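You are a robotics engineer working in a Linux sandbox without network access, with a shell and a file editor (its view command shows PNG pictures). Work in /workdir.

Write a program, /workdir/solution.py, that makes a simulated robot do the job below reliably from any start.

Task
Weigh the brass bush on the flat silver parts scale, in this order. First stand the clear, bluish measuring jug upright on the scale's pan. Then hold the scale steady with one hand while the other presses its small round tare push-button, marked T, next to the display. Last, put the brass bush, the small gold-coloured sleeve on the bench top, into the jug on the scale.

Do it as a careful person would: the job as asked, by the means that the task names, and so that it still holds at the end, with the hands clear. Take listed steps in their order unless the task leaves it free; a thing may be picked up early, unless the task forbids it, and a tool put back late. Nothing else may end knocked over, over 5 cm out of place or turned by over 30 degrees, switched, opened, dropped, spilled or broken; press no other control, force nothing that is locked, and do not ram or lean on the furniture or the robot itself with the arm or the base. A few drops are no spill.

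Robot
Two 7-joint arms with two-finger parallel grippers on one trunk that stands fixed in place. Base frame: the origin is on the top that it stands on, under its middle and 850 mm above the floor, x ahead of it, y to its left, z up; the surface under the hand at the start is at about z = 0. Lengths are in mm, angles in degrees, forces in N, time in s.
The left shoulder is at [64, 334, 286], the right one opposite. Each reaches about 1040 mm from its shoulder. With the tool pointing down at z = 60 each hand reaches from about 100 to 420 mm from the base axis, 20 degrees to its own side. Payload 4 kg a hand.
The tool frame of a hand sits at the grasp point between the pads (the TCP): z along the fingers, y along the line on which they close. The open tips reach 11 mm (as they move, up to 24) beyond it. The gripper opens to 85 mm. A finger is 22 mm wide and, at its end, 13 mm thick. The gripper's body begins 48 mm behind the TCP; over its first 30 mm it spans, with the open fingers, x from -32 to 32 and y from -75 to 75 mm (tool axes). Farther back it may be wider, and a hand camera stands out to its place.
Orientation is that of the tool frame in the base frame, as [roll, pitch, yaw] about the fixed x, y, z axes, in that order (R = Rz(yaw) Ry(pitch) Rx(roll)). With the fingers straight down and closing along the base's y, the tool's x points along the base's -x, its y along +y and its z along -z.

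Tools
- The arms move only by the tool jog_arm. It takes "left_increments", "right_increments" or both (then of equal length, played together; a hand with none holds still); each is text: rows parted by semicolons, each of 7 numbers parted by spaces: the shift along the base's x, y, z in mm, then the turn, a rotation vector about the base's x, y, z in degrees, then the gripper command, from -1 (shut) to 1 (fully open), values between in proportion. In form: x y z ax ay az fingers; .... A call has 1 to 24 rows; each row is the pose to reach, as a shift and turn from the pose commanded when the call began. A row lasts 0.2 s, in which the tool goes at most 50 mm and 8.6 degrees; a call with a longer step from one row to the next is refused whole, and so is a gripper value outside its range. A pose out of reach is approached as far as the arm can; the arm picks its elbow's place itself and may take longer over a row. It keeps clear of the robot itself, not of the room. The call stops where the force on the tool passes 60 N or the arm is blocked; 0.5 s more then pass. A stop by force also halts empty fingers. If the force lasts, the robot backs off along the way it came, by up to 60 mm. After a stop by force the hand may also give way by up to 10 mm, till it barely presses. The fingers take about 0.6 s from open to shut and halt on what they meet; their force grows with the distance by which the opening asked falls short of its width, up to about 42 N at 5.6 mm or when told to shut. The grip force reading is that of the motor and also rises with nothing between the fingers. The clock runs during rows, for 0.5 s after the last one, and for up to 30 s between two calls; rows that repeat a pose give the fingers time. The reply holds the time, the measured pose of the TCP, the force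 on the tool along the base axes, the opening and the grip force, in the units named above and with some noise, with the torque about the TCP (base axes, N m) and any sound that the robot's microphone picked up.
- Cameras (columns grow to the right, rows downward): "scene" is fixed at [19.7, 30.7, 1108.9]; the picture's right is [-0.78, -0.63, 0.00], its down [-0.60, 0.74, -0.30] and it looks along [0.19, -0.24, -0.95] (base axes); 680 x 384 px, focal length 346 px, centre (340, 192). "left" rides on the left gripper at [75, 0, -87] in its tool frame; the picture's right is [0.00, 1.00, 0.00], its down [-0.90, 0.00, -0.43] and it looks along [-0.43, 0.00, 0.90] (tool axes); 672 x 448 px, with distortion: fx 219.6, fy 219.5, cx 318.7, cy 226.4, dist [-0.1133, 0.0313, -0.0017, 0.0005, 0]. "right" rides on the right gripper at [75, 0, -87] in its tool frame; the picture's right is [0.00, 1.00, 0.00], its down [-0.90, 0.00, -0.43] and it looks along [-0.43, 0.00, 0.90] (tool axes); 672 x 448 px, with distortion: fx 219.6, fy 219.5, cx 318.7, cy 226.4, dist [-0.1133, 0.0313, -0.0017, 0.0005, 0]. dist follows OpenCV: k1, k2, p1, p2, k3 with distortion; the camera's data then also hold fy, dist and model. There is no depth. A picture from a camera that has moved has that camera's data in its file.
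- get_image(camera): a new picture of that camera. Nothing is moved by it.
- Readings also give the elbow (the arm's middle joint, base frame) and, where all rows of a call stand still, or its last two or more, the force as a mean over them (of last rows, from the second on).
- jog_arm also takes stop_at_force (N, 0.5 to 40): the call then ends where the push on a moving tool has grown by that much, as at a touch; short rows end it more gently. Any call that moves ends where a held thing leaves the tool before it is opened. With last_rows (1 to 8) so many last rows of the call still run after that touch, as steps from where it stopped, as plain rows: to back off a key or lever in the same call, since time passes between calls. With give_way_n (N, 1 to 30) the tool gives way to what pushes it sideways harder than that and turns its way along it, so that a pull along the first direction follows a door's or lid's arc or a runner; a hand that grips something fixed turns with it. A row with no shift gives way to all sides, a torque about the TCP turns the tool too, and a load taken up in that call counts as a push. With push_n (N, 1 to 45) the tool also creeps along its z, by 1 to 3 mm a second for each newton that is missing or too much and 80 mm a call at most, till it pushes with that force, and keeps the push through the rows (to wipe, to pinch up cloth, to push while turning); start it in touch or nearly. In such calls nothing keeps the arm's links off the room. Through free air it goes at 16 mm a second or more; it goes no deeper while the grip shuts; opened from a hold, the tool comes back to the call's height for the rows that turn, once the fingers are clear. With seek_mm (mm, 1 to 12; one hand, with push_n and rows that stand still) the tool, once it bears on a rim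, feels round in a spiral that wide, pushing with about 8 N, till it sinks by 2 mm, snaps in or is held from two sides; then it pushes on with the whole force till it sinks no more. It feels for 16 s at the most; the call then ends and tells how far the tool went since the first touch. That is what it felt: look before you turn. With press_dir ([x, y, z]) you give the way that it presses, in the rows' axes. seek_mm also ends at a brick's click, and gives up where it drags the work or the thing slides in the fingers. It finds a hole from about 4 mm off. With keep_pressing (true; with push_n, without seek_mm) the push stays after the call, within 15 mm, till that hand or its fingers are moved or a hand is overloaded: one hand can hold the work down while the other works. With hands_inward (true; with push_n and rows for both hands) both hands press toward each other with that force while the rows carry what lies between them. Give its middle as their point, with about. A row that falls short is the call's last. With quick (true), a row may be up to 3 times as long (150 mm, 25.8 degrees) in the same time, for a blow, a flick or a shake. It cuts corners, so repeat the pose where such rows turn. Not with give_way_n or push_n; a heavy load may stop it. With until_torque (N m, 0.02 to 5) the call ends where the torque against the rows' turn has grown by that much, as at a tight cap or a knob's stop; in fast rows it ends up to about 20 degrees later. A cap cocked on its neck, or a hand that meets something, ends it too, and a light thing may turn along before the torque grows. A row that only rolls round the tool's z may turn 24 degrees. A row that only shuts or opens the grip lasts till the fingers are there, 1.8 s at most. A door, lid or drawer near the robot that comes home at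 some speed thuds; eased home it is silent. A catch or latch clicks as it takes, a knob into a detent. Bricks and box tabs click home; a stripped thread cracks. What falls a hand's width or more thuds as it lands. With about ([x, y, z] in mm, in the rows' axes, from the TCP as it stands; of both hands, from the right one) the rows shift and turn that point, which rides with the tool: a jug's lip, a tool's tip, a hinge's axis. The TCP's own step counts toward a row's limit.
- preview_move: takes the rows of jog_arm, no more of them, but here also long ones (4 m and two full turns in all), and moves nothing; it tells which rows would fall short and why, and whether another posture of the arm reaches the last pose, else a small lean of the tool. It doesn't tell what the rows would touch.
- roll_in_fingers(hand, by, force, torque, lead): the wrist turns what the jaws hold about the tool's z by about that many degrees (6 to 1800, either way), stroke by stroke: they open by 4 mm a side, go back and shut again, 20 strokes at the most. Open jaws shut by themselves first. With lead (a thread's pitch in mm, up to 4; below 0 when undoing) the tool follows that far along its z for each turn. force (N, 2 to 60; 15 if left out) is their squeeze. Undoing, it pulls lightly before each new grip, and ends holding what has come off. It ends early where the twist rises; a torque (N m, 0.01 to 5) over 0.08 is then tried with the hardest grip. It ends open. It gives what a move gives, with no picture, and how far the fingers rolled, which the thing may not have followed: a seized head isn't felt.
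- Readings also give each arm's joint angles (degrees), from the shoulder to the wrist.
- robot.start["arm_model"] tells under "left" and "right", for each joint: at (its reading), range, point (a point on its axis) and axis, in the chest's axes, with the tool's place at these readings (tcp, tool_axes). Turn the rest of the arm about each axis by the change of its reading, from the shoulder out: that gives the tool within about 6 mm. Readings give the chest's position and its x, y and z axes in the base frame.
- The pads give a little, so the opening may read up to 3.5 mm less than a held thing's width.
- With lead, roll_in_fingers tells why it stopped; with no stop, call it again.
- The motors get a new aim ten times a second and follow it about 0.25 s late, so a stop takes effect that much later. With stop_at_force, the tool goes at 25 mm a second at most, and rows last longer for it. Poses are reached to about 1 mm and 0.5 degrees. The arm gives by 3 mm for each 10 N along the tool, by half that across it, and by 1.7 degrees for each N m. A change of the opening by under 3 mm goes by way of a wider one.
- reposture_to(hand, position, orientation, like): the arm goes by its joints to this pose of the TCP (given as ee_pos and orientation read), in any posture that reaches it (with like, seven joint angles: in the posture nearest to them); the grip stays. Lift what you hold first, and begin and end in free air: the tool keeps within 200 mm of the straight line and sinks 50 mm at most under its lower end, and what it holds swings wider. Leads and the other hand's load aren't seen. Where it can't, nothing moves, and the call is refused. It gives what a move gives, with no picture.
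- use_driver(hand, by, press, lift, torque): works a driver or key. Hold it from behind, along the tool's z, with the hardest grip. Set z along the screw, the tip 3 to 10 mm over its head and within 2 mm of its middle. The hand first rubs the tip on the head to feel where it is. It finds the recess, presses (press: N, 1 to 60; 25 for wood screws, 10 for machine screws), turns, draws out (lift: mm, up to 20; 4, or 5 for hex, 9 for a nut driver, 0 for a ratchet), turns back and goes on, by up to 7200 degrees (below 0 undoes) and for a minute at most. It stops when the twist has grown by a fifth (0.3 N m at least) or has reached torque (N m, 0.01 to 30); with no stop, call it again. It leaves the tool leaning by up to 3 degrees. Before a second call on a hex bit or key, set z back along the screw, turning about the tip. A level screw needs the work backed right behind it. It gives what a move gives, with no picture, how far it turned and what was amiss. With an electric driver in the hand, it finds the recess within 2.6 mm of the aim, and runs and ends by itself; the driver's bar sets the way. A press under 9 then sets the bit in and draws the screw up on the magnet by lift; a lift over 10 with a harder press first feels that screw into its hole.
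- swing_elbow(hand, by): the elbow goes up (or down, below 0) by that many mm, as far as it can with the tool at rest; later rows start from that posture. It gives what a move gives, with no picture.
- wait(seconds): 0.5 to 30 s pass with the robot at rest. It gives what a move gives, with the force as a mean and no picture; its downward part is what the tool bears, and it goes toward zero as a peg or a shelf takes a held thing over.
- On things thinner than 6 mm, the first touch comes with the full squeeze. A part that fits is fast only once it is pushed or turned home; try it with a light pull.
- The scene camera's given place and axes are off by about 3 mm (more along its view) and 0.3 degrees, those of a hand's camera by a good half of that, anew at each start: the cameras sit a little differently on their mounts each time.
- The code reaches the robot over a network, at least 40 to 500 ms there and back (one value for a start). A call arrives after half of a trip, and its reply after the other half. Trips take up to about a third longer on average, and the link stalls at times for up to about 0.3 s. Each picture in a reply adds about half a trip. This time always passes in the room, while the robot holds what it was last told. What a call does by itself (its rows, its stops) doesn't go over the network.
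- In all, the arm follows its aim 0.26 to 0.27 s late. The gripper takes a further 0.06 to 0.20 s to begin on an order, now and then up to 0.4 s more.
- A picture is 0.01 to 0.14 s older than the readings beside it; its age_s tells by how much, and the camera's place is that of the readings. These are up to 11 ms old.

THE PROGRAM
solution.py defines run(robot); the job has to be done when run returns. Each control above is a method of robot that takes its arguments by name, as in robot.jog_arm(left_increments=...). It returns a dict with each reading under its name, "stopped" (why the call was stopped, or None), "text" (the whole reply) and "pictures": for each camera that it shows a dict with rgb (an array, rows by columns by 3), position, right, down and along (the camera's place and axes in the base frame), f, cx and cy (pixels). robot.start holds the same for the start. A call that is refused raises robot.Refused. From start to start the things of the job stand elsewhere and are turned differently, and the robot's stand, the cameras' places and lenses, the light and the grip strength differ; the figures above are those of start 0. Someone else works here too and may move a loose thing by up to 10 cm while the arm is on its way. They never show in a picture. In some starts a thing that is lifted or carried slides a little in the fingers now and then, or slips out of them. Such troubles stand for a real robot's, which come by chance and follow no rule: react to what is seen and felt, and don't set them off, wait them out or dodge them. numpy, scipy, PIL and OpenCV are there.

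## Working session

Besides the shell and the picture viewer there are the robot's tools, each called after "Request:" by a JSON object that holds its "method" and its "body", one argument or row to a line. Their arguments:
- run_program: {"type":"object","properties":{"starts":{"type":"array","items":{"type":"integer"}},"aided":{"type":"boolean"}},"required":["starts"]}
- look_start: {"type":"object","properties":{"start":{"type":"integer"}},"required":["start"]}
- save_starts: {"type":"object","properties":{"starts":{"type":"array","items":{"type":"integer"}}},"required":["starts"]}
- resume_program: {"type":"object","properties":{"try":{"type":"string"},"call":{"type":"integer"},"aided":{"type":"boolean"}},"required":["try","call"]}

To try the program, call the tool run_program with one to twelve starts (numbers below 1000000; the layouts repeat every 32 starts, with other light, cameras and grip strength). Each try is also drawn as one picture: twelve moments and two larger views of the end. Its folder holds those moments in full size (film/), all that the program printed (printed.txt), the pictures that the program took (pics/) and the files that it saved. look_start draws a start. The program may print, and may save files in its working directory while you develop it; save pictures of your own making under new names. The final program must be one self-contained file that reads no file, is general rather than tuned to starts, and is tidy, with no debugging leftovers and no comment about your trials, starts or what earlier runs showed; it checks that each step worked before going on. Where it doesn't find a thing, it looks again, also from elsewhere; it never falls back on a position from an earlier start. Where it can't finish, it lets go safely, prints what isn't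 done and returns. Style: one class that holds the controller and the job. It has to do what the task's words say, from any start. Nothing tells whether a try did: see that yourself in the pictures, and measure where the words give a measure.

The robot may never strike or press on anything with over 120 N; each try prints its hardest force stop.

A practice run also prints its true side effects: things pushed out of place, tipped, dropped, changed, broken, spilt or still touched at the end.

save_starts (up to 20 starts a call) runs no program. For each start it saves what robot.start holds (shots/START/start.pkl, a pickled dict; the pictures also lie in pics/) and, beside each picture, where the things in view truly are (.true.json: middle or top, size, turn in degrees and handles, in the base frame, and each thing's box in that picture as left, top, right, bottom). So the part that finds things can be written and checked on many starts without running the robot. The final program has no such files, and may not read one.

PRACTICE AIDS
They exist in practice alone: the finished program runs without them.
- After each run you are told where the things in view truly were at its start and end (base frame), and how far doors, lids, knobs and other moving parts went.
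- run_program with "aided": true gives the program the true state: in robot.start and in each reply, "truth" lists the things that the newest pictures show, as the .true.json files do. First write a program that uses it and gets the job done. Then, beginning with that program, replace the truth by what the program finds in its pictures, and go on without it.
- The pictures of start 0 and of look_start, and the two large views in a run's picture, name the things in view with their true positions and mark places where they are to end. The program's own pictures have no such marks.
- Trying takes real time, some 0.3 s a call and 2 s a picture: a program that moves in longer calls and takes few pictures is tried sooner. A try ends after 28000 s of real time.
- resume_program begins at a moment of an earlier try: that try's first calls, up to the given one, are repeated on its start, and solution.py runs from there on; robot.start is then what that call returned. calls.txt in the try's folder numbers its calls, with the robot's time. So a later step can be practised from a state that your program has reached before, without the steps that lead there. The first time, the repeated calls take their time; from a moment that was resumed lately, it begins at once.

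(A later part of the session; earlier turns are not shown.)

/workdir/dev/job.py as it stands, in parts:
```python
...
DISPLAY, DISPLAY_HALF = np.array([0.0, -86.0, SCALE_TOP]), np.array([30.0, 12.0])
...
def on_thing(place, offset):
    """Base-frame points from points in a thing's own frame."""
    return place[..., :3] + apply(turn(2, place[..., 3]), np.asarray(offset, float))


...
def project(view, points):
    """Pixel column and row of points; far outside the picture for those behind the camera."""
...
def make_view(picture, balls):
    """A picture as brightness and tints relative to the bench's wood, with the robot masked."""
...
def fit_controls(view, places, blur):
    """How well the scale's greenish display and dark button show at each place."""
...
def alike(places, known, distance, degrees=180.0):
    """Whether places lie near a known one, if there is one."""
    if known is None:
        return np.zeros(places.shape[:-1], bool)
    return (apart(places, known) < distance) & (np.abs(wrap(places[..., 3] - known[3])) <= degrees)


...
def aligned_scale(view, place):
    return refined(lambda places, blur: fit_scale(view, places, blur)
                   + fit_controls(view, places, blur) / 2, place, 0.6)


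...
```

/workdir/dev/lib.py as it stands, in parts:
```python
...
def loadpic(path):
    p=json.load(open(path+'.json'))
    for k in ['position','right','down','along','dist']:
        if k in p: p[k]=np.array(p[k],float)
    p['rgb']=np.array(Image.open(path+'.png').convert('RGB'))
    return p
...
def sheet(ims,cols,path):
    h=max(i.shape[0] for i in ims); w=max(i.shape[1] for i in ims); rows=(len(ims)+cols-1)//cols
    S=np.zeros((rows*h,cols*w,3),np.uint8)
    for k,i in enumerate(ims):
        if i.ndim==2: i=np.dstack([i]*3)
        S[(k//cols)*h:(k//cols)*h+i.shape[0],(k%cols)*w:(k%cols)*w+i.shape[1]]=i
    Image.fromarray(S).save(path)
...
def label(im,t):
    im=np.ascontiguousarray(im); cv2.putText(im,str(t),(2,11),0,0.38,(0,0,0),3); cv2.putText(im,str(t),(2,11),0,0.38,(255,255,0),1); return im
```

Request:
{"method": "run_program", "body": {
  "starts": [1024,1025,1026,1027,1028,1029,1030,1031,1032,1033,1034,1035]
}}

```text
start 1024: the program ran to its end; ended at 205 s after 107 calls; force stops 0; side effects: none; picture: runs/023_start1024/film.png
truly, at the start (base frame, mm): measuring jug middle [323.0, -461.0, 73.0], turned -11.0 degrees; parts scale pan top [213.0, -67.0, 18.0], turned -101.0 degrees; parts scale middle [195.0, -63.0, 9.0], turned -101.0 degrees; parts scale tare button middle [100.0, -100.0, 19.0], slid to -0.0 (shut 0.0, open 2.0); brass bush middle [131.0, 180.0, 16.0], turned 55.0 degrees; jug top [309.0, -458.0, 4.0], turned -11.0 degrees; spray degreaser trigger middle [657.0, -36.0, 225.0], turned to -0.0 degrees (shut 0.0, open 20.0); spray degreaser middle [670.0, -70.0, 135.0], turned -70.0 degrees; rubber stamp middle [530.0, -50.0, 39.0], turned -90.0 degrees; ten millimetre gauge block middle [540.0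, 61.0, 5.0], turned -83.0 degrees; twenty millimetre gauge block middle [540.0, 109.0, 5.0], turned -87.0 degrees; steel parts dish middle [460.0, -270.0, 21.0], turned -90.0 degrees; wing nut middle [634.0, -218.0, 24.0], turned -157.0 degrees
truly, at the end (base frame, mm): measuring jug middle [226.0, -68.0, 91.0], turned -12.0 degrees; parts scale pan top [213.0, -67.0, 18.0], turned -101.0 degrees; parts scale middle [195.0, -63.0, 9.0], turned -101.0 degrees; parts scale tare button middle [100.0, -100.0, 19.0], slid to -0.0 (shut 0.0, open 2.0); brass bush middle [208.0, -65.0, 38.0], turned 122.0 degrees; jug top [212.0, -65.0, 22.0], turned -12.0 degrees; orange blank middle [330.0, 410.0, 69.0], turned 30.0 degrees; orange blank middle [330.0, 670.0, 69.0], turned 70.0 degrees; green plug gauge middle [520.0, 390.0, 64.0], turned -90.0 degrees; washer middle [510.0, -468.0, 1.0], turned -90.0 degrees; orange blank middle [522.0, 682.0, 73.0], turned -10.0 degrees; washer middle [510.0, -400.0, 1.0], turned -90.0 degrees; washer middle [521.0, -434.0, 1.0], turned -90.0 degrees; red plug gauge middle [540.0, 290.0, 64.0], turned -90.0 degrees; steel parts dish middle [460.0, -270.0, 21.0], turned -90.0 degrees
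truly, parts that move: parts scale tare button slides from 0 (shut) to 2 (open) mm: -0 at the start, -0 to 1.6 on the way, -0 at the end; spray degreaser trigger turns from 0 (shut) to 20 (open) degrees: -0 at the start, -0 to -0 on the way, -0 at the end; left bench drawer slides from 0 (shut) to 380 (open) mm: 0 at the start, 0 to 0 on the way, 0 at the end
Setback: the bush is not where it was seen before.
Setback: the bush slipped out of the right hand.
Done.

start 1025: the program ran to its end; ended at 180 s after 83 calls; force stops 0; side effects: none; picture: runs/023_start1025/film.png
truly, at the start (base frame, mm): measuring jug middle [254.0, -61.0, 73.0], turned 111.0 degrees; parts scale pan top [220.0, -611.0, 18.0], turned 103.0 degrees; parts scale middle [237.0, -607.0, 9.0], turned 103.0 degrees; parts scale tare button middle [309.0, -534.0, 19.0], slid to -0.0 (shut 0.0, open 2.0); brass bush middle [51.0, -711.0, 16.0], turned 96.0 degrees; jug top [259.0, -75.0, 4.0], turned 111.0 degrees
truly, at the end (base frame, mm): measuring jug middle [205.0, -608.0, 91.0], turned 163.0 degrees; parts scale pan top [220.0, -611.0, 18.0], turned 103.0 degrees; parts scale middle [237.0, -607.0, 9.0], turned 103.0 degrees; parts scale tare button middle [309.0, -534.0, 19.0], slid to -0.0 (shut 0.0, open 2.0); brass bush middle [223.0, -613.0, 38.0], turned 121.0 degrees; jug top [219.0, -612.0, 22.0], turned 163.0 degrees
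truly, parts that move: parts scale tare button slides from 0 (shut) to 2 (open) mm: -0 at the start, -0 to 1.5 on the way, -0 at the end
Done.

start 1026: the program ran to its end; ended at 174 s after 90 calls; force stops 0; side effects: none; picture: runs/023_start1026/film.png
truly, at the start (base frame, mm): measuring jug middle [203.0, -180.0, 73.0], turned 150.0 degrees; parts scale pan top [263.0, -551.0, 18.0], turned 133.0 degrees; parts scale middle [276.0, -539.0, 9.0], turned 133.0 degrees; parts scale tare button middle [301.0, -440.0, 19.0], slid to -0.0 (shut 0.0, open 2.0); brass bush middle [45.0, -637.0, 16.0], turned -132.0 degrees; jug top [216.0, -187.0, 4.0], turned 150.0 degrees
truly, at the end (base frame, mm): measuring jug middle [253.0, -548.0, 91.0], turned 167.0 degrees; parts scale pan top [263.0, -551.0, 18.0], turned 133.0 degrees; parts scale middle [276.0, -539.0, 9.0], turned 133.0 degrees; parts scale tare button middle [301.0, -440.0, 19.0], slid to -0.0 (shut 0.0, open 2.0); brass bush middle [270.0, -549.0, 38.0], turned -3.0 degrees; jug top [267.0, -551.0, 22.0], turned 167.0 degrees
truly, parts that move: parts scale tare button slides from 0 (shut) to 2 (open) mm: -0 at the start, -0 to 1.4 on the way, -0 at the end; left bench drawer slides from 0 (shut) to 380 (open) mm: 0 at the start, 0 to 0 on the way, 0 at the end; spray degreaser trigger turns from 0 (shut) to 20 (open) degrees: -0 at the start, -0 to -0 on the way, -0 at the end
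Done.

start 1027: the program ran to its end; ended at 182 s after 89 calls; force stops 0; side effects: none; picture: runs/023_start1027/film.png
truly, at the start (base frame, mm): measuring jug middle [132.0, 94.0, 73.0], turned -92.0 degrees; parts scale pan top [171.0, -119.0, 18.0], turned 93.0 degrees; parts scale middle [189.0, -118.0, 9.0], turned 93.0 degrees; parts scale tare button middle [272.0, -59.0, 19.0], slid to -0.0 (shut 0.0, open 2.0); brass bush middle [243.0, -268.0, 16.0], turned -43.0 degrees; jug top [133.0, 109.0, 4.0], turned -92.0 degrees
truly, at the end (base frame, mm): measuring jug middle [163.0, -130.0, 91.0], turned -121.0 degrees; parts scale pan top [171.0, -119.0, 18.0], turned 93.0 degrees; parts scale middle [189.0, -118.0, 9.0], turned 93.0 degrees; parts scale tare button middle [272.0, -59.0, 19.0], slid to -0.0 (shut 0.0, open 2.0); brass bush middle [174.0, -115.0, 38.0], turned -76.0 degrees; jug top [171.0, -117.0, 22.0], turned -121.0 degrees
truly, parts that move: parts scale tare button slides from 0 (shut) to 2 (open) mm: -0 at the start, -0 to 1.6 on the way, -0 at the end; right bench drawer slides from 0 (shut) to 380 (open) mm: 0 at the start, 0 to 0 on the way, 0 at the end; left bench drawer slides from 0 (shut) to 380 (open) mm: 0 at the start, 0 to 0 on the way, 0 at the end
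Setback: the jug is not where it was seen before.
Done.

start 1028: the program ran to its end; ended at 184 s after 93 calls; force stops 0; side effects: none; picture: runs/023_start1028/film.png
truly, at the start (base frame, mm): measuring jug middle [271.0, 232.0, 73.0], turned 27.0 degrees; parts scale pan top [188.0, -105.0, 18.0], turned 124.0 degrees; parts scale middle [203.0, -95.0, 9.0], turned 124.0 degrees; parts scale tare button middle [243.0, -1.0, 19.0], slid to -0.0 (shut 0.0, open 2.0); brass bush middle [177.0, -293.0, 16.0], turned 134.0 degrees; jug top [258.0, 225.0, 4.0], turned 27.0 degrees
truly, at the end (base frame, mm): measuring jug middle [188.0, -114.0, 91.0], turned -114.0 degrees; parts scale pan top [187.0, -105.0, 18.0], turned 126.0 degrees; parts scale middle [201.0, -95.0, 9.0], turned 126.0 degrees; parts scale tare button middle [239.0, 0.0, 19.0], slid to -0.0 (shut 0.0, open 2.0); brass bush middle [199.0, -101.0, 38.0], turned 148.0 degrees; jug top [194.0, -101.0, 22.0], turned -114.0 degrees
truly, parts that move: parts scale tare button slides from 0 (shut) to 2 (open) mm: -0 at the start, -0 to 1.5 on the way, -0 at the end; left bench drawer slides from 0 (shut) to 380 (open) mm: 0 at the start, 0 to 0 on the way, 0 at the end
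Setback: the bush slipped out of the left hand.
Done.

start 1029: the program ran to its end; ended at 182 s after 94 calls; force stops 0; side effects: none; picture: runs/023_start1029/film.png
truly, at the start (base frame, mm): measuring jug middle [177.0, -61.0, 73.0], turned 26.0 degrees; parts scale pan top [267.0, 135.0, 18.0], turned -90.0 degrees; parts scale middle [249.0, 135.0, 9.0], turned -90.0 degrees; parts scale tare button middle [163.0, 80.0, 19.0], slid to -0.0 (shut 0.0, open 2.0); brass bush middle [404.0, 177.0, 16.0], turned -88.0 degrees; jug top [164.0, -67.0, 4.0], turned 26.0 degrees; spray degreaser trigger middle [657.0, 114.0, 225.0], turned to -0.0 degrees (shut 0.0, open 20.0); steel parts dish middle [460.0, -120.0, 21.0], turned -90.0 degrees
truly, at the end (base frame, mm): measuring jug middle [282.0, 135.0, 91.0], turned 1.0 degrees; parts scale pan top [267.0, 135.0, 18.0], turned -90.0 degrees; parts scale middle [249.0, 135.0, 9.0], turned -90.0 degrees; parts scale tare button middle [163.0, 80.0, 19.0], slid to -0.0 (shut 0.0, open 2.0); brass bush middle [264.0, 138.0, 38.0], turned -74.0 degrees; jug top [268.0, 135.0, 22.0], turned 1.0 degrees; orange blank middle [330.0, 560.0, 69.0], turned 30.0 degrees; microfibre cloth middle [342.0, -542.0, 3.0]; green plug gauge middle [520.0, 540.0, 64.0], turned -90.0 degrees; red plug gauge middle [540.0, 440.0, 64.0], turned -90.0 degrees; sponge middle [535.0, -480.0, 16.0]; inspection card middle [430.0, 300.0, 1.0], turned -90.0 degrees; aluminium slug middle [550.0, -600.0, 30.0], turned -90.0 degrees; water bottle middle [670.0, -470.0, 107.0], turned -90.0 degrees
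truly, parts that move: parts scale tare button slides from 0 (shut) to 2 (open) mm: -0 at the start, -0 to 1.8 on the way, -0 at the end; spray degreaser trigger turns from 0 (shut) to 20 (open) degrees: -0 at the start, -0 to -0 on the way, -0 at the end; right bench drawer slides from 0 (shut) to 380 (open) mm: 0 at the start, 0 to 0 on the way, 0 at the end
Setback: the scale is not where it was seen before.
Done.

start 1030: the program ran to its end; ended at 230 s after 117 calls; force stops 0; side effects: none; picture: runs/023_start1030/film.png
truly, at the start (base frame, mm): measuring jug middle [179.0, 86.0, 73.0], turned -132.0 degrees; parts scale pan top [262.0, 347.0, 18.0], turned -83.0 degrees; parts scale middle [244.0, 345.0, 9.0], turned -83.0 degrees; parts scale tare button middle [165.0, 280.0, 19.0], slid to -0.0 (shut 0.0, open 2.0); brass bush middle [75.0, 593.0, 16.0], turned -1.0 degrees; jug top [189.0, 97.0, 4.0], turned -132.0 degrees; steel parts dish middle [460.0, 130.0, 21.0], turned -90.0 degrees; spray degreaser trigger middle [657.0, 364.0, 225.0], turned to -0.0 degrees (shut 0.0, open 20.0); washer middle [510.0, 0.0, 1.0], turned -90.0 degrees; washer middle [521.0, -34.0, 1.0], turned -90.0 degrees; lid middle [670.0, -220.0, 210.0], turned -90.0 degrees; washer middle [622.0, 128.0, 15.0], turned 128.0 degrees; nut middle [615.0, 158.0, 18.0], turned -121.0 degrees; washer middle [510.0, -68.0, 1.0], turned -90.0 degrees; nut middle [650.0, 114.0, 18.0], turned 139.0 degrees; bolt middle [648.0, 152.0, 23.0], turned 90.0 degrees
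truly, at the end (base frame, mm): measuring jug middle [277.0, 342.0, 91.0], turned -25.0 degrees; parts scale pan top [262.0, 347.0, 18.0], turned -83.0 degrees; parts scale middle [244.0, 345.0, 9.0], turned -83.0 degrees; parts scale tare button middle [165.0, 280.0, 19.0], slid to -0.0 (shut 0.0, open 2.0); brass bush middle [239.0, 363.0, 38.0], turned 83.0 degrees; jug top [264.0, 348.0, 22.0], turned -25.0 degrees; inspection card middle [430.0, 550.0, 1.0], turned -90.0 degrees; rubber stamp middle [530.0, 350.0, 39.0], turned -90.0 degrees; microfibre cloth middle [342.0, -292.0, 3.0]; aluminium slug middle [550.0, -350.0, 30.0], turned -90.0 degrees; ten millimetre gauge block middle [540.0, 461.0, 5.0], turned -83.0 degrees; twenty millimetre gauge block middle [540.0, 509.0, 5.0], turned -87.0 degrees; aluminium slug middle [586.0, -405.0, 30.0], turned -90.0 degrees; lid middle [670.0, -220.0, 210.0], turned -90.0 degrees; thirty millimetre gauge block middle [540.0, 557.0, 5.0], turned -91.0 degrees
truly, parts that move: parts scale tare button slides from 0 (shut) to 2 (open) mm: -0 at the start, -0 to 1.4 on the way, -0 at the end; spray degreaser trigger turns from 0 (shut) to 20 (open) degrees: -0 at the start, -0 to -0 on the way, -0 at the end
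Setback: the bush slipped out of the left hand.
Setback: the bush slipped out of the left hand.
Done.

start 1031: the program ran to its end; ended at 172 s after 86 calls; force stops 0; side effects: none; picture: runs/023_start1031/film.png
truly, at the start (base frame, mm): measuring jug middle [257.0, -280.0, 73.0], turned -37.0 degrees; parts scale pan top [216.0, -69.0, 18.0], turned -95.0 degrees; parts scale middle [198.0, -68.0, 9.0], turned -95.0 degrees; parts scale tare button middle [108.0, -116.0, 19.0], slid to -0.0 (shut 0.0, open 2.0); brass bush middle [84.0, 159.0, 16.0], turned -102.0 degrees; jug top [245.0, -271.0, 4.0], turned -37.0 degrees; spray degreaser trigger middle [657.0, 14.0, 225.0], turned to -0.0 degrees (shut 0.0, open 20.0); lid middle [670.0, -570.0, 210.0], turned -90.0 degrees; spray degreaser middle [670.0, -20.0, 135.0], turned -70.0 degrees; rubber stamp middle [530.0, 0.0, 39.0], turned -90.0 degrees; steel parts dish middle [460.0, -220.0, 21.0], turned -90.0 degrees; washer middle [510.0, -418.0, 1.0], turned -90.0 degrees; ten millimetre gauge block middle [540.0, 111.0, 5.0], turned -83.0 degrees; microfibre cloth middle [342.0, -642.0, 3.0]; sponge middle [535.0, -580.0, 16.0]
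truly, at the end (base frame, mm): measuring jug middle [234.0, -72.0, 91.0], turned -4.0 degrees; parts scale pan top [216.0, -69.0, 18.0], turned -95.0 degrees; parts scale middle [198.0, -68.0, 9.0], turned -95.0 degrees; parts scale tare button middle [108.0, -116.0, 19.0], slid to -0.0 (shut 0.0, open 2.0); brass bush middle [216.0, -69.0, 38.0], turned -40.0 degrees; jug top [220.0, -71.0, 22.0], turned -4.0 degrees; orange blank middle [330.0, 460.0, 69.0], turned 30.0 degrees; green plug gauge middle [520.0, 440.0, 64.0], turned -90.0 degrees; orange blank middle [330.0, 720.0, 69.0], turned 70.0 degrees; red plug gauge middle [540.0, 340.0, 64.0], turned -90.0 degrees; washer middle [510.0, -418.0, 1.0], turned -90.0 degrees; microfibre cloth middle [342.0, -642.0, 3.0]; washer middle [521.0, -384.0, 1.0], turned -90.0 degrees; sponge middle [535.0, -580.0, 16.0]; washer middle [510.0, -350.0, 1.0], turned -90.0 degrees
truly, parts that move: parts scale tare button slides from 0 (shut) to 2 (open) mm: -0 at the start, -0 to 1.5 on the way, -0 at the end; spray degreaser trigger turns from 0 (shut) to 20 (open) degrees: -0 at the start, -0 to -0 on the way, -0 at the end
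Setback: the bush is not where it was seen before.
Done.

start 1032: the program ran to its end; ended at 191 s after 98 calls; force stops 0; side effects: none; picture: runs/023_start1032/film.png
truly, at the start (base frame, mm): measuring jug middle [195.0, -590.0, 73.0], turned 35.0 degrees; parts scale pan top [137.0, -155.0, 18.0], turned -92.0 degrees; parts scale middle [119.0, -154.0, 9.0], turned -92.0 degrees; parts scale tare button middle [31.0, -206.0, 19.0], slid to -0.0 (shut 0.0, open 2.0); brass bush middle [291.0, -29.0, 16.0], turned 78.0 degrees; jug top [183.0, -598.0, 4.0], turned 35.0 degrees; spray degreaser middle [620.0, -220.0, 135.0], turned -70.0 degrees; twenty millimetre gauge block middle [490.0, -41.0, 5.0], turned -87.0 degrees; thirty millimetre gauge block middle [490.0, 7.0, 5.0], turned -91.0 degrees; ten millimetre gauge block middle [490.0, -89.0, 5.0], turned -83.0 degrees; red plug gauge middle [490.0, 140.0, 64.0], turned -90.0 degrees; rubber stamp middle [480.0, -200.0, 39.0], turned -90.0 degrees; fifty millimetre gauge block middle [490.0, 55.0, 5.0], turned -95.0 degrees; inspection card middle [380.0, 0.0, 1.0], turned -90.0 degrees; steel setting ring middle [600.0, -20.0, 11.0], turned -90.0 degrees; grey blank middle [620.0, 220.0, 69.0], turned -90.0 degrees
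truly, at the end (base frame, mm): measuring jug middle [143.0, -148.0, 91.0], turned 62.0 degrees; parts scale pan top [137.0, -155.0, 18.0], turned -92.0 degrees; parts scale middle [119.0, -154.0, 9.0], turned -92.0 degrees; brass bush middle [133.0, -165.0, 38.0], turned 54.0 degrees; jug top [136.0, -161.0, 22.0], turned 62.0 degrees; orange blank middle [280.0, 520.0, 69.0], turned 70.0 degrees; orange blank middle [472.0, 532.0, 73.0], turned -10.0 degrees; orange blank middle [280.0, 260.0, 69.0], turned 30.0 degrees; steel parts dish middle [410.0, -420.0, 21.0], turned -90.0 degrees; spray degreaser trigger middle [607.0, -186.0, 225.0], turned to -0.0 degrees (shut 0.0, open 20.0); orange blank middle [600.0, 535.0, 73.0], turned -90.0 degrees; orange blank middle [605.0, 405.0, 73.0], turned -50.0 degrees; washer middle [460.0, -550.0, 1.0], turned -90.0 degrees; washer middle [471.0, -584.0, 1.0], turned -90.0 degrees; grey parts tray middle [540.0, 470.0, 18.0], turned -89.0 degrees; green plug gauge middle [470.0, 240.0, 64.0], turned -90.0 degrees
truly, parts that move: parts scale tare button slides from 0 (shut) to 2 (open) mm: -0 at the start, -0 to 1.5 on the way, -0 at the end; spray degreaser trigger turns from 0 (shut) to 20 (open) degrees: -0 at the start, -0 to -0 on the way, -0 at the end
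Setback: the bush slipped out of the left hand.
Done.

start 1033: the program ran to its end; ended at 171 s after 86 calls; force stops 0; side effects: none; picture: runs/023_start1033/film.png
truly, at the start (base frame, mm): measuring jug middle [234.0, -311.0, 73.0], turned 8.0 degrees; parts scale pan top [221.0, -91.0, 18.0], turned -107.0 degrees; parts scale middle [204.0, -86.0, 9.0], turned -107.0 degrees; parts scale tare button middle [106.0, -113.0, 19.0], slid to -0.0 (shut 0.0, open 2.0); brass bush middle [134.0, 267.0, 16.0], turned -122.0 degrees; jug top [220.0, -313.0, 4.0], turned 8.0 degrees; spray degreaser trigger middle [657.0, -136.0, 225.0], turned to -0.0 degrees (shut 0.0, open 20.0); rubber stamp middle [530.0, -150.0, 39.0], turned -90.0 degrees; spray degreaser middle [670.0, -170.0, 135.0], turned -70.0 degrees; ten millimetre gauge block middle [540.0, -39.0, 5.0], turned -83.0 degrees; twenty millimetre gauge block middle [540.0, 9.0, 5.0], turned -87.0 degrees; inspection card middle [430.0, 50.0, 1.0], turned -90.0 degrees; thirty millimetre gauge block middle [540.0, 57.0, 5.0], turned -91.0 degrees; lid middle [670.0, -720.0, 210.0], turned -90.0 degrees; fifty millimetre gauge block middle [540.0, 105.0, 5.0], turned -95.0 degrees; red plug gauge middle [540.0, 190.0, 64.0], turned -90.0 degrees
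truly, at the end (base frame, mm): measuring jug middle [238.0, -87.0, 91.0], turned 16.0 degrees; parts scale pan top [221.0, -91.0, 18.0], turned -107.0 degrees; parts scale middle [204.0, -86.0, 9.0], turned -107.0 degrees; parts scale tare button middle [106.0, -113.0, 19.0], slid to -0.0 (shut 0.0, open 2.0); brass bush middle [222.0, -99.0, 38.0], turned -137.0 degrees; jug top [224.0, -91.0, 22.0], turned 16.0 degrees; orange blank middle [330.0, 570.0, 69.0], turned 70.0 degrees; orange blank middle [330.0, 310.0, 69.0], turned 30.0 degrees; orange blank middle [522.0, 582.0, 73.0], turned -10.0 degrees; steel parts dish middle [460.0, -370.0, 21.0], turned -90.0 degrees; washer middle [510.0, -500.0, 1.0], turned -90.0 degrees; green plug gauge middle [520.0, 290.0, 64.0], turned -90.0 degrees; washer middle [521.0, -534.0, 1.0], turned -90.0 degrees; washer middle [510.0, -568.0, 1.0], turned -90.0 degrees; orange blank middle [655.0, 455.0, 73.0], turned -50.0 degrees
truly, parts that move: parts scale tare button slides from 0 (shut) to 2 (open) mm: -0 at the start, -0 to 1.7 on the way, -0 at the end; spray degreaser trigger turns from 0 (shut) to 20 (open) degrees: -0 at the start, -0 to -0 on the way, -0 at the end; left bench drawer slides from 0 (shut) to 380 (open) mm: 0 at the start, 0 to 0 on the way, 0 at the end
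Done.

start 1034: the program ran to its end; ended at 237 s after 103 calls; force stops 0; side effects: none; picture: runs/023_start1034/film.png
truly, at the start (base frame, mm): measuring jug middle [244.0, -67.0, 73.0], turned -134.0 degrees; parts scale pan top [267.0, 135.0, 18.0], turned -90.0 degrees; parts scale middle [249.0, 135.0, 9.0], turned -90.0 degrees; parts scale tare button middle [163.0, 80.0, 19.0], slid to -0.0 (shut 0.0, open 2.0); brass bush middle [102.0, 239.0, 16.0], turned -175.0 degrees; jug top [254.0, -56.0, 4.0], turned -134.0 degrees; spray degreaser trigger middle [657.0, 114.0, 225.0], turned to -0.0 degrees (shut 0.0, open 20.0); spray degreaser middle [670.0, 80.0, 135.0], turned -70.0 degrees; rubber stamp middle [530.0, 100.0, 39.0], turned -90.0 degrees; orange blank middle [330.0, 560.0, 69.0], turned 30.0 degrees; steel parts dish middle [460.0, -120.0, 21.0], turned -90.0 degrees; inspection card middle [430.0, 300.0, 1.0], turned -90.0 degrees; wing nut middle [634.0, -68.0, 24.0], turned -157.0 degrees; nut middle [615.0, -92.0, 18.0], turned -121.0 degrees; bolt middle [648.0, -98.0, 23.0], turned 90.0 degrees; washer middle [622.0, -123.0, 15.0], turned 128.0 degrees
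truly, at the end (base frame, mm): measuring jug middle [279.0, 130.0, 91.0], turned -32.0 degrees; parts scale pan top [267.0, 135.0, 18.0], turned -90.0 degrees; parts scale middle [249.0, 135.0, 9.0], turned -90.0 degrees; parts scale tare button middle [163.0, 80.0, 19.0], slid to -0.0 (shut 0.0, open 2.0); brass bush middle [273.0, 156.0, 38.0], turned -4.0 degrees; jug top [267.0, 138.0, 22.0], turned -32.0 degrees; orange blank middle [330.0, 560.0, 69.0], turned 30.0 degrees; microfibre cloth middle [342.0, -542.0, 3.0]; green plug gauge middle [520.0, 540.0, 64.0], turned -90.0 degrees; red plug gauge middle [540.0, 440.0, 64.0], turned -90.0 degrees; sponge middle [535.0, -480.0, 16.0]; inspection card middle [430.0, 300.0, 1.0], turned -90.0 degrees; aluminium slug middle [550.0, -600.0, 30.0], turned -90.0 degrees; water bottle middle [670.0, -470.0, 107.0], turned -90.0 degrees
truly, parts that move: parts scale tare button slides from 0 (shut) to 2 (open) mm: -0 at the start, -0 to 1.7 on the way, -0 at the end; spray degreaser trigger turns from 0 (shut) to 20 (open) degrees: -0 at the start, -0 to -0 on the way, -0 at the end
Setback: the bush is not where it was seen before.
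Done.

start 1035: the program ran to its end; ended at 259 s after 123 calls; force stops 0; side effects: none; picture: runs/023_start1035/film.png
truly, at the start (base frame, mm): measuring jug middle [141.0, -158.0, 73.0], turned -76.0 degrees; parts scale pan top [248.0, 150.0, 18.0], turned -44.0 degrees; parts scale middle [235.0, 137.0, 9.0], turned -44.0 degrees; parts scale tare button middle [214.0, 37.0, 19.0], slid to -0.0 (shut 0.0, open 2.0); brass bush middle [172.0, 358.0, 16.0], turned 123.0 degrees; jug top [137.0, -144.0, 4.0], turned -76.0 degrees; orange blank middle [330.0, 510.0, 69.0], turned 30.0 degrees; red plug gauge middle [540.0, 390.0, 64.0], turned -90.0 degrees; green plug gauge middle [520.0, 490.0, 64.0], turned -90.0 degrees; spray degreaser trigger middle [657.0, 64.0, 225.0], turned to -0.0 degrees (shut 0.0, open 20.0); grey blank middle [670.0, 470.0, 69.0], turned -90.0 degrees; fifty millimetre gauge block middle [540.0, 305.0, 5.0], turned -95.0 degrees; inspection card middle [430.0, 250.0, 1.0], turned -90.0 degrees; thirty millimetre gauge block middle [540.0, 257.0, 5.0], turned -91.0 degrees; twenty millimetre gauge block middle [540.0, 209.0, 5.0], turned -87.0 degrees; orange blank middle [655.0, 655.0, 73.0], turned -50.0 degrees
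truly, at the end (base frame, mm): measuring jug middle [267.0, 151.0, 91.0], turned 12.0 degrees; parts scale pan top [248.0, 150.0, 18.0], turned -44.0 degrees; parts scale middle [235.0, 137.0, 9.0], turned -44.0 degrees; parts scale tare button middle [214.0, 37.0, 19.0], slid to -0.0 (shut 0.0, open 2.0); brass bush middle [280.0, 152.0, 38.0], turned -132.0 degrees; jug top [252.0, 148.0, 22.0], turned 12.0 degrees; orange blank middle [330.0, 510.0, 69.0], turned 30.0 degrees; lid middle [670.0, -520.0, 210.0], turned -90.0 degrees; green plug gauge middle [520.0, 490.0, 64.0], turned -90.0 degrees; red plug gauge middle [540.0, 390.0, 64.0], turned -90.0 degrees; microfibre cloth middle [342.0, -592.0, 3.0]; sponge middle [535.0, -530.0, 16.0]; washer middle [510.0, -368.0, 1.0], turned -90.0 degrees
truly, parts that move: parts scale tare button slides from 0 (shut) to 2 (open) mm: -0 at the start, -0 to 1.6 on the way, -0 at the end; spray degreaser trigger turns from 0 (shut) to 20 (open) degrees: -0 at the start, -0 to -0 on the way, -0 at the end; right bench drawer slides from 0 (shut) to 380 (open) mm: 0 at the start, 0 to 0 on the way, 0 at the end; left bench drawer slides from 0 (shut) to 380 (open) mm: 0 at the start, 0 to 0 on the way, 0 at the end
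Setback: the jug is not where it was seen before.
Setback: the bush slipped out of the right hand.
Setback: the bush sits badly between the fingers.
Done.
```

```bash
cd /workdir && export OMP_NUM_THREADS=1 OPENBLAS_NUM_THREADS=1 && cat dev/data.py | head -30; cat runs/023_start1033/calls.txt | tail -50 | tr '\n' ';'; ls runs/023_start1033/pics runs/023_start1033/film | tr '\n' ' '; grep -h "slipped" runs/0*/printed.txt | sort | uniq -c
```

```text
import sys; sys.path.insert(0,'/workdir/dev')
from lib import *
import job as J
from job import *
def robot_balls(state):
    b=[TRUNK_BALLS]
    for h in HANDS: b+= [mirrored(h,COLUMN_BALLS),arm_balls(h,np.array(state[h+'_joint angles'],float),np.vstack([hand_balls(state[h+'_gripper_width']),KNUCKLE_BALLS]))]
    return np.vstack(b)
def view(x): return make_view(x['pic'],robot_balls(x['state']))
def all_shots(starts=range(40),runs=('007','012','013')):
    for s in starts: yield from start_shots(s)
    for r in runs:
        for d in sorted(glob.glob(f'/workdir/runs/{r}_*')): yield from run_shots(d)
def show(x,v=None):
    im=x['pic']['rgb'].copy()
    if v is not None: im[::2,::2][v['layers'][::2,::2,3]<5000]=(255,0,255)
    return im
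_c={}
def shot(r):
    a=r['src']
    if a not in _c:
        if len(_c)>3: _c.clear()
        _c[a]=start_shots(a) if isinstance(a,int) else run_shots(a)
    return [x for x in _c[a] if x['id']==r['id']][0]
37 76.8 s jog_arm;38 76.9 s get_image;39 79.8 s jog_arm;40 83.3 s jog_arm;41 85.2 s jog_arm;42 87.9 s wait;43 89.7 s jog_arm;44 90.8 s jog_arm;45 91.9 s jog_arm;46 92.0 s get_image;47 92.3 s get_image;48 96.3 s reposture_to;49 98.9 s reposture_to;50 100.8 s reposture_to;51 102.3 s reposture_to;52 104.3 s reposture_to;53 104.5 s get_image;54 104.8 s get_image;55 105.2 s get_image;56 105.4 s get_image;57 112.0 s jog_arm;58 115.3 s reposture_to;59 118.3 s reposture_to;60 121.8 s reposture_to;61 125.2 s reposture_to;62 127.0 s reposture_to;63 128.5 s reposture_to;64 128.6 s get_image;65 130.8 s jog_arm;66 131.0 s get_image;67 133.8 s jog_arm;68 133.9 s get_image;69 136.2 s jog_arm;70 137.7 s jog_arm;71 141.2 s reposture_to;72 143.2 s reposture_to;73 144.8 s reposture_to;74 145.0 s get_image;75 146.6 s jog_arm;76 151.4 s jog_arm;77 152.7 s jog_arm;78 153.9 s jog_arm;79 156.2 s jog_arm;80 156.4 s get_image;81 156.7 s get_image;82 157.0 s get_image;83 164.0 s reposture_to;84 165.9 s reposture_to;85 168.5 s reposture_to;86 171.1 s reposture_to;runs/023_start1033/film: 00_0s.png 01_7s.png 02_26s.png 03_38s.png 04_56s.png 05_77s.png 06_90s.png 07_105s.png 08_118s.png 09_134s.png 10_156s.png 11_171s.png  runs/023_start1033/pics: 000_left.json 000_left.png 000_right.json 000_right.png 000_scene.json 000_scene.png 001_scene.json 001_scene.png 002_left.json 002_left.png 003_right.json 003_right.png 010_left.json 010_left.png 012_left.json 012_left.png 015_left.json 015_left.png 021_left.json 021_left.png 025_left.json 025_left.png 028_scene.json 028_scene.png 029_left.json 029_left.png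 030_right.json 030_right.png 042_right.json 042_right.png 047_left.json 047_left.png 058_left.json 058_left.png 059_right.json 059_right.png 067_left.json 067_left.png 068_scene.json 068_scene.png 069_left.json 069_left.png 070_right.json 070_right.png 081_right.json 081_right.png 083_right.json 083_right.png 086_right.json 086_right.png 093_right.json 093_right.png 100_scene.json 100_scene.png 101_left.json 101_left.png 102_right.json 102_right.png      14 Setback: the bush slipped out of the left hand.
     11 Setback: the bush slipped out of the right hand.
      2 Setback: the jug slipped out of the right hand.
```

View /workdir/runs/023_start1035/film.png

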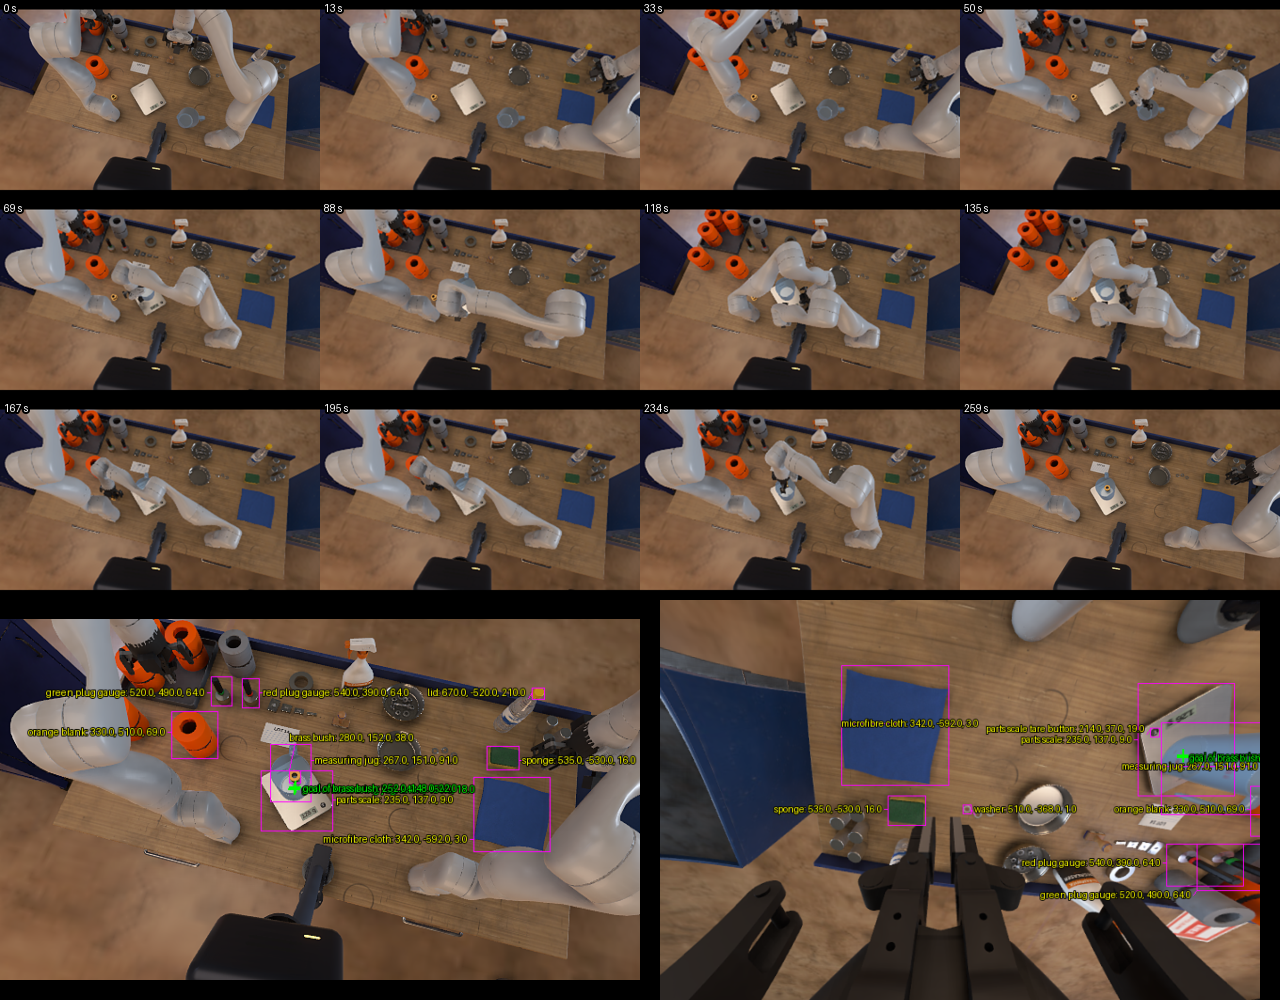

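```bash
cd /workdir && export OMP_NUM_THREADS=1 OPENBLAS_NUM_THREADS=1 && cat > dev/disp2.py <<'E'
"""disp2.py RUNPREFIX start:x,y,yaw ...  -> dev/a.png: display after the tare and at the end"""
from data import *
pre=sys.argv[1]; ims=[]
far=np.array([[0,0,-5000,1.]])
def cropd(path,p,tag):
    pic=loadpic(path); v=make_view(pic,far)
    q=aligned_scale(v,p); sc=fit_controls(v,q[None],2)[0]
    if not alike(q,p,12,6): q=p; sc=-1
    a=np.mgrid[20:-20:-0.5,-40:40:0.5]
    X=on_thing(q,DISPLAY+np.dstack([a[1],a[0],0*a[0]]))
    uv=J.project(v,X).astype(np.float32); rgb=cv2.remap(pic['rgb'],uv,None,cv2.INTER_CUBIC)
    area=np.linalg.norm(uv[0,0]-uv[0,-1])*np.linalg.norm(uv[0,0]-uv[-1,0])
    return max(sc,0)*min(area,3000)**0.5,label(rgb,tag+' '+os.path.basename(path)[:5])
for arg in sys.argv[2:]:
    s,r=arg.split(':'); x,y,yaw=map(float,r.split(',')); p=np.array([x,y,0,yaw])
    d=f'/workdir/runs/{pre}_start{s}'
    calls=[l.split()[-1] for l in open(d+'/calls.txt')]
    pics=sorted(f[:-4] for f in glob.glob(d+'/pics/*.png') if not os.path.basename(f).startswith('000'))
    w=max(i for i,c in enumerate(calls) if c=='wait'); k=calls[:w].count('get_image')
    n=next(i for i in range(k,len(pics)) if pics[i].endswith('scene'))
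    ims.append(max((cropd(f,p,s+' tare') for f in pics[k:n+3]),key=lambda c:c[0])[1])
    film=sorted(glob.glob(d+'/film/*.png'))[-1]
    ends=sorted((cropd(f,p,s+' end') for f in pics[-3:]),key=lambda c:-c[0])
    ims.append(ends[0][1])
    pic=loadpic(d+'/pics/000_scene'); im=np.array(Image.open(film).convert('RGB')); pic['rgb']=cv2.resize(im,pic['rgb'].shape[1::-1])
    v=make_view(pic,far); q=aligned_scale(v,p); a=np.mgrid[20:-20:-0.5,-40:40:0.5]
    X=on_thing(q if alike(q,p,12,6) else p,DISPLAY+np.dstack([a[1],a[0],0*a[0]]))
    ims.append(label(cv2.remap(pic['rgb'],J.project(v,X).astype(np.float32),None,cv2.INTER_CUBIC),s+' film end'))
sheet(ims,9,'/workdir/dev/a.png')
E
cd dev && python3 disp2.py 023 1024:195,-63,-101 1025:237,-607,103 1026:276,-539,133 1027:189,-118,93 1028:201,-95,126 1029:249,135,-90 1030:244,345,-83 1031:198,-68,-95 1032:119,-154,-92 1033:204,-86,-107 1034:249,135,-90 1035:235,137,-44
```

```text
(no output)
```

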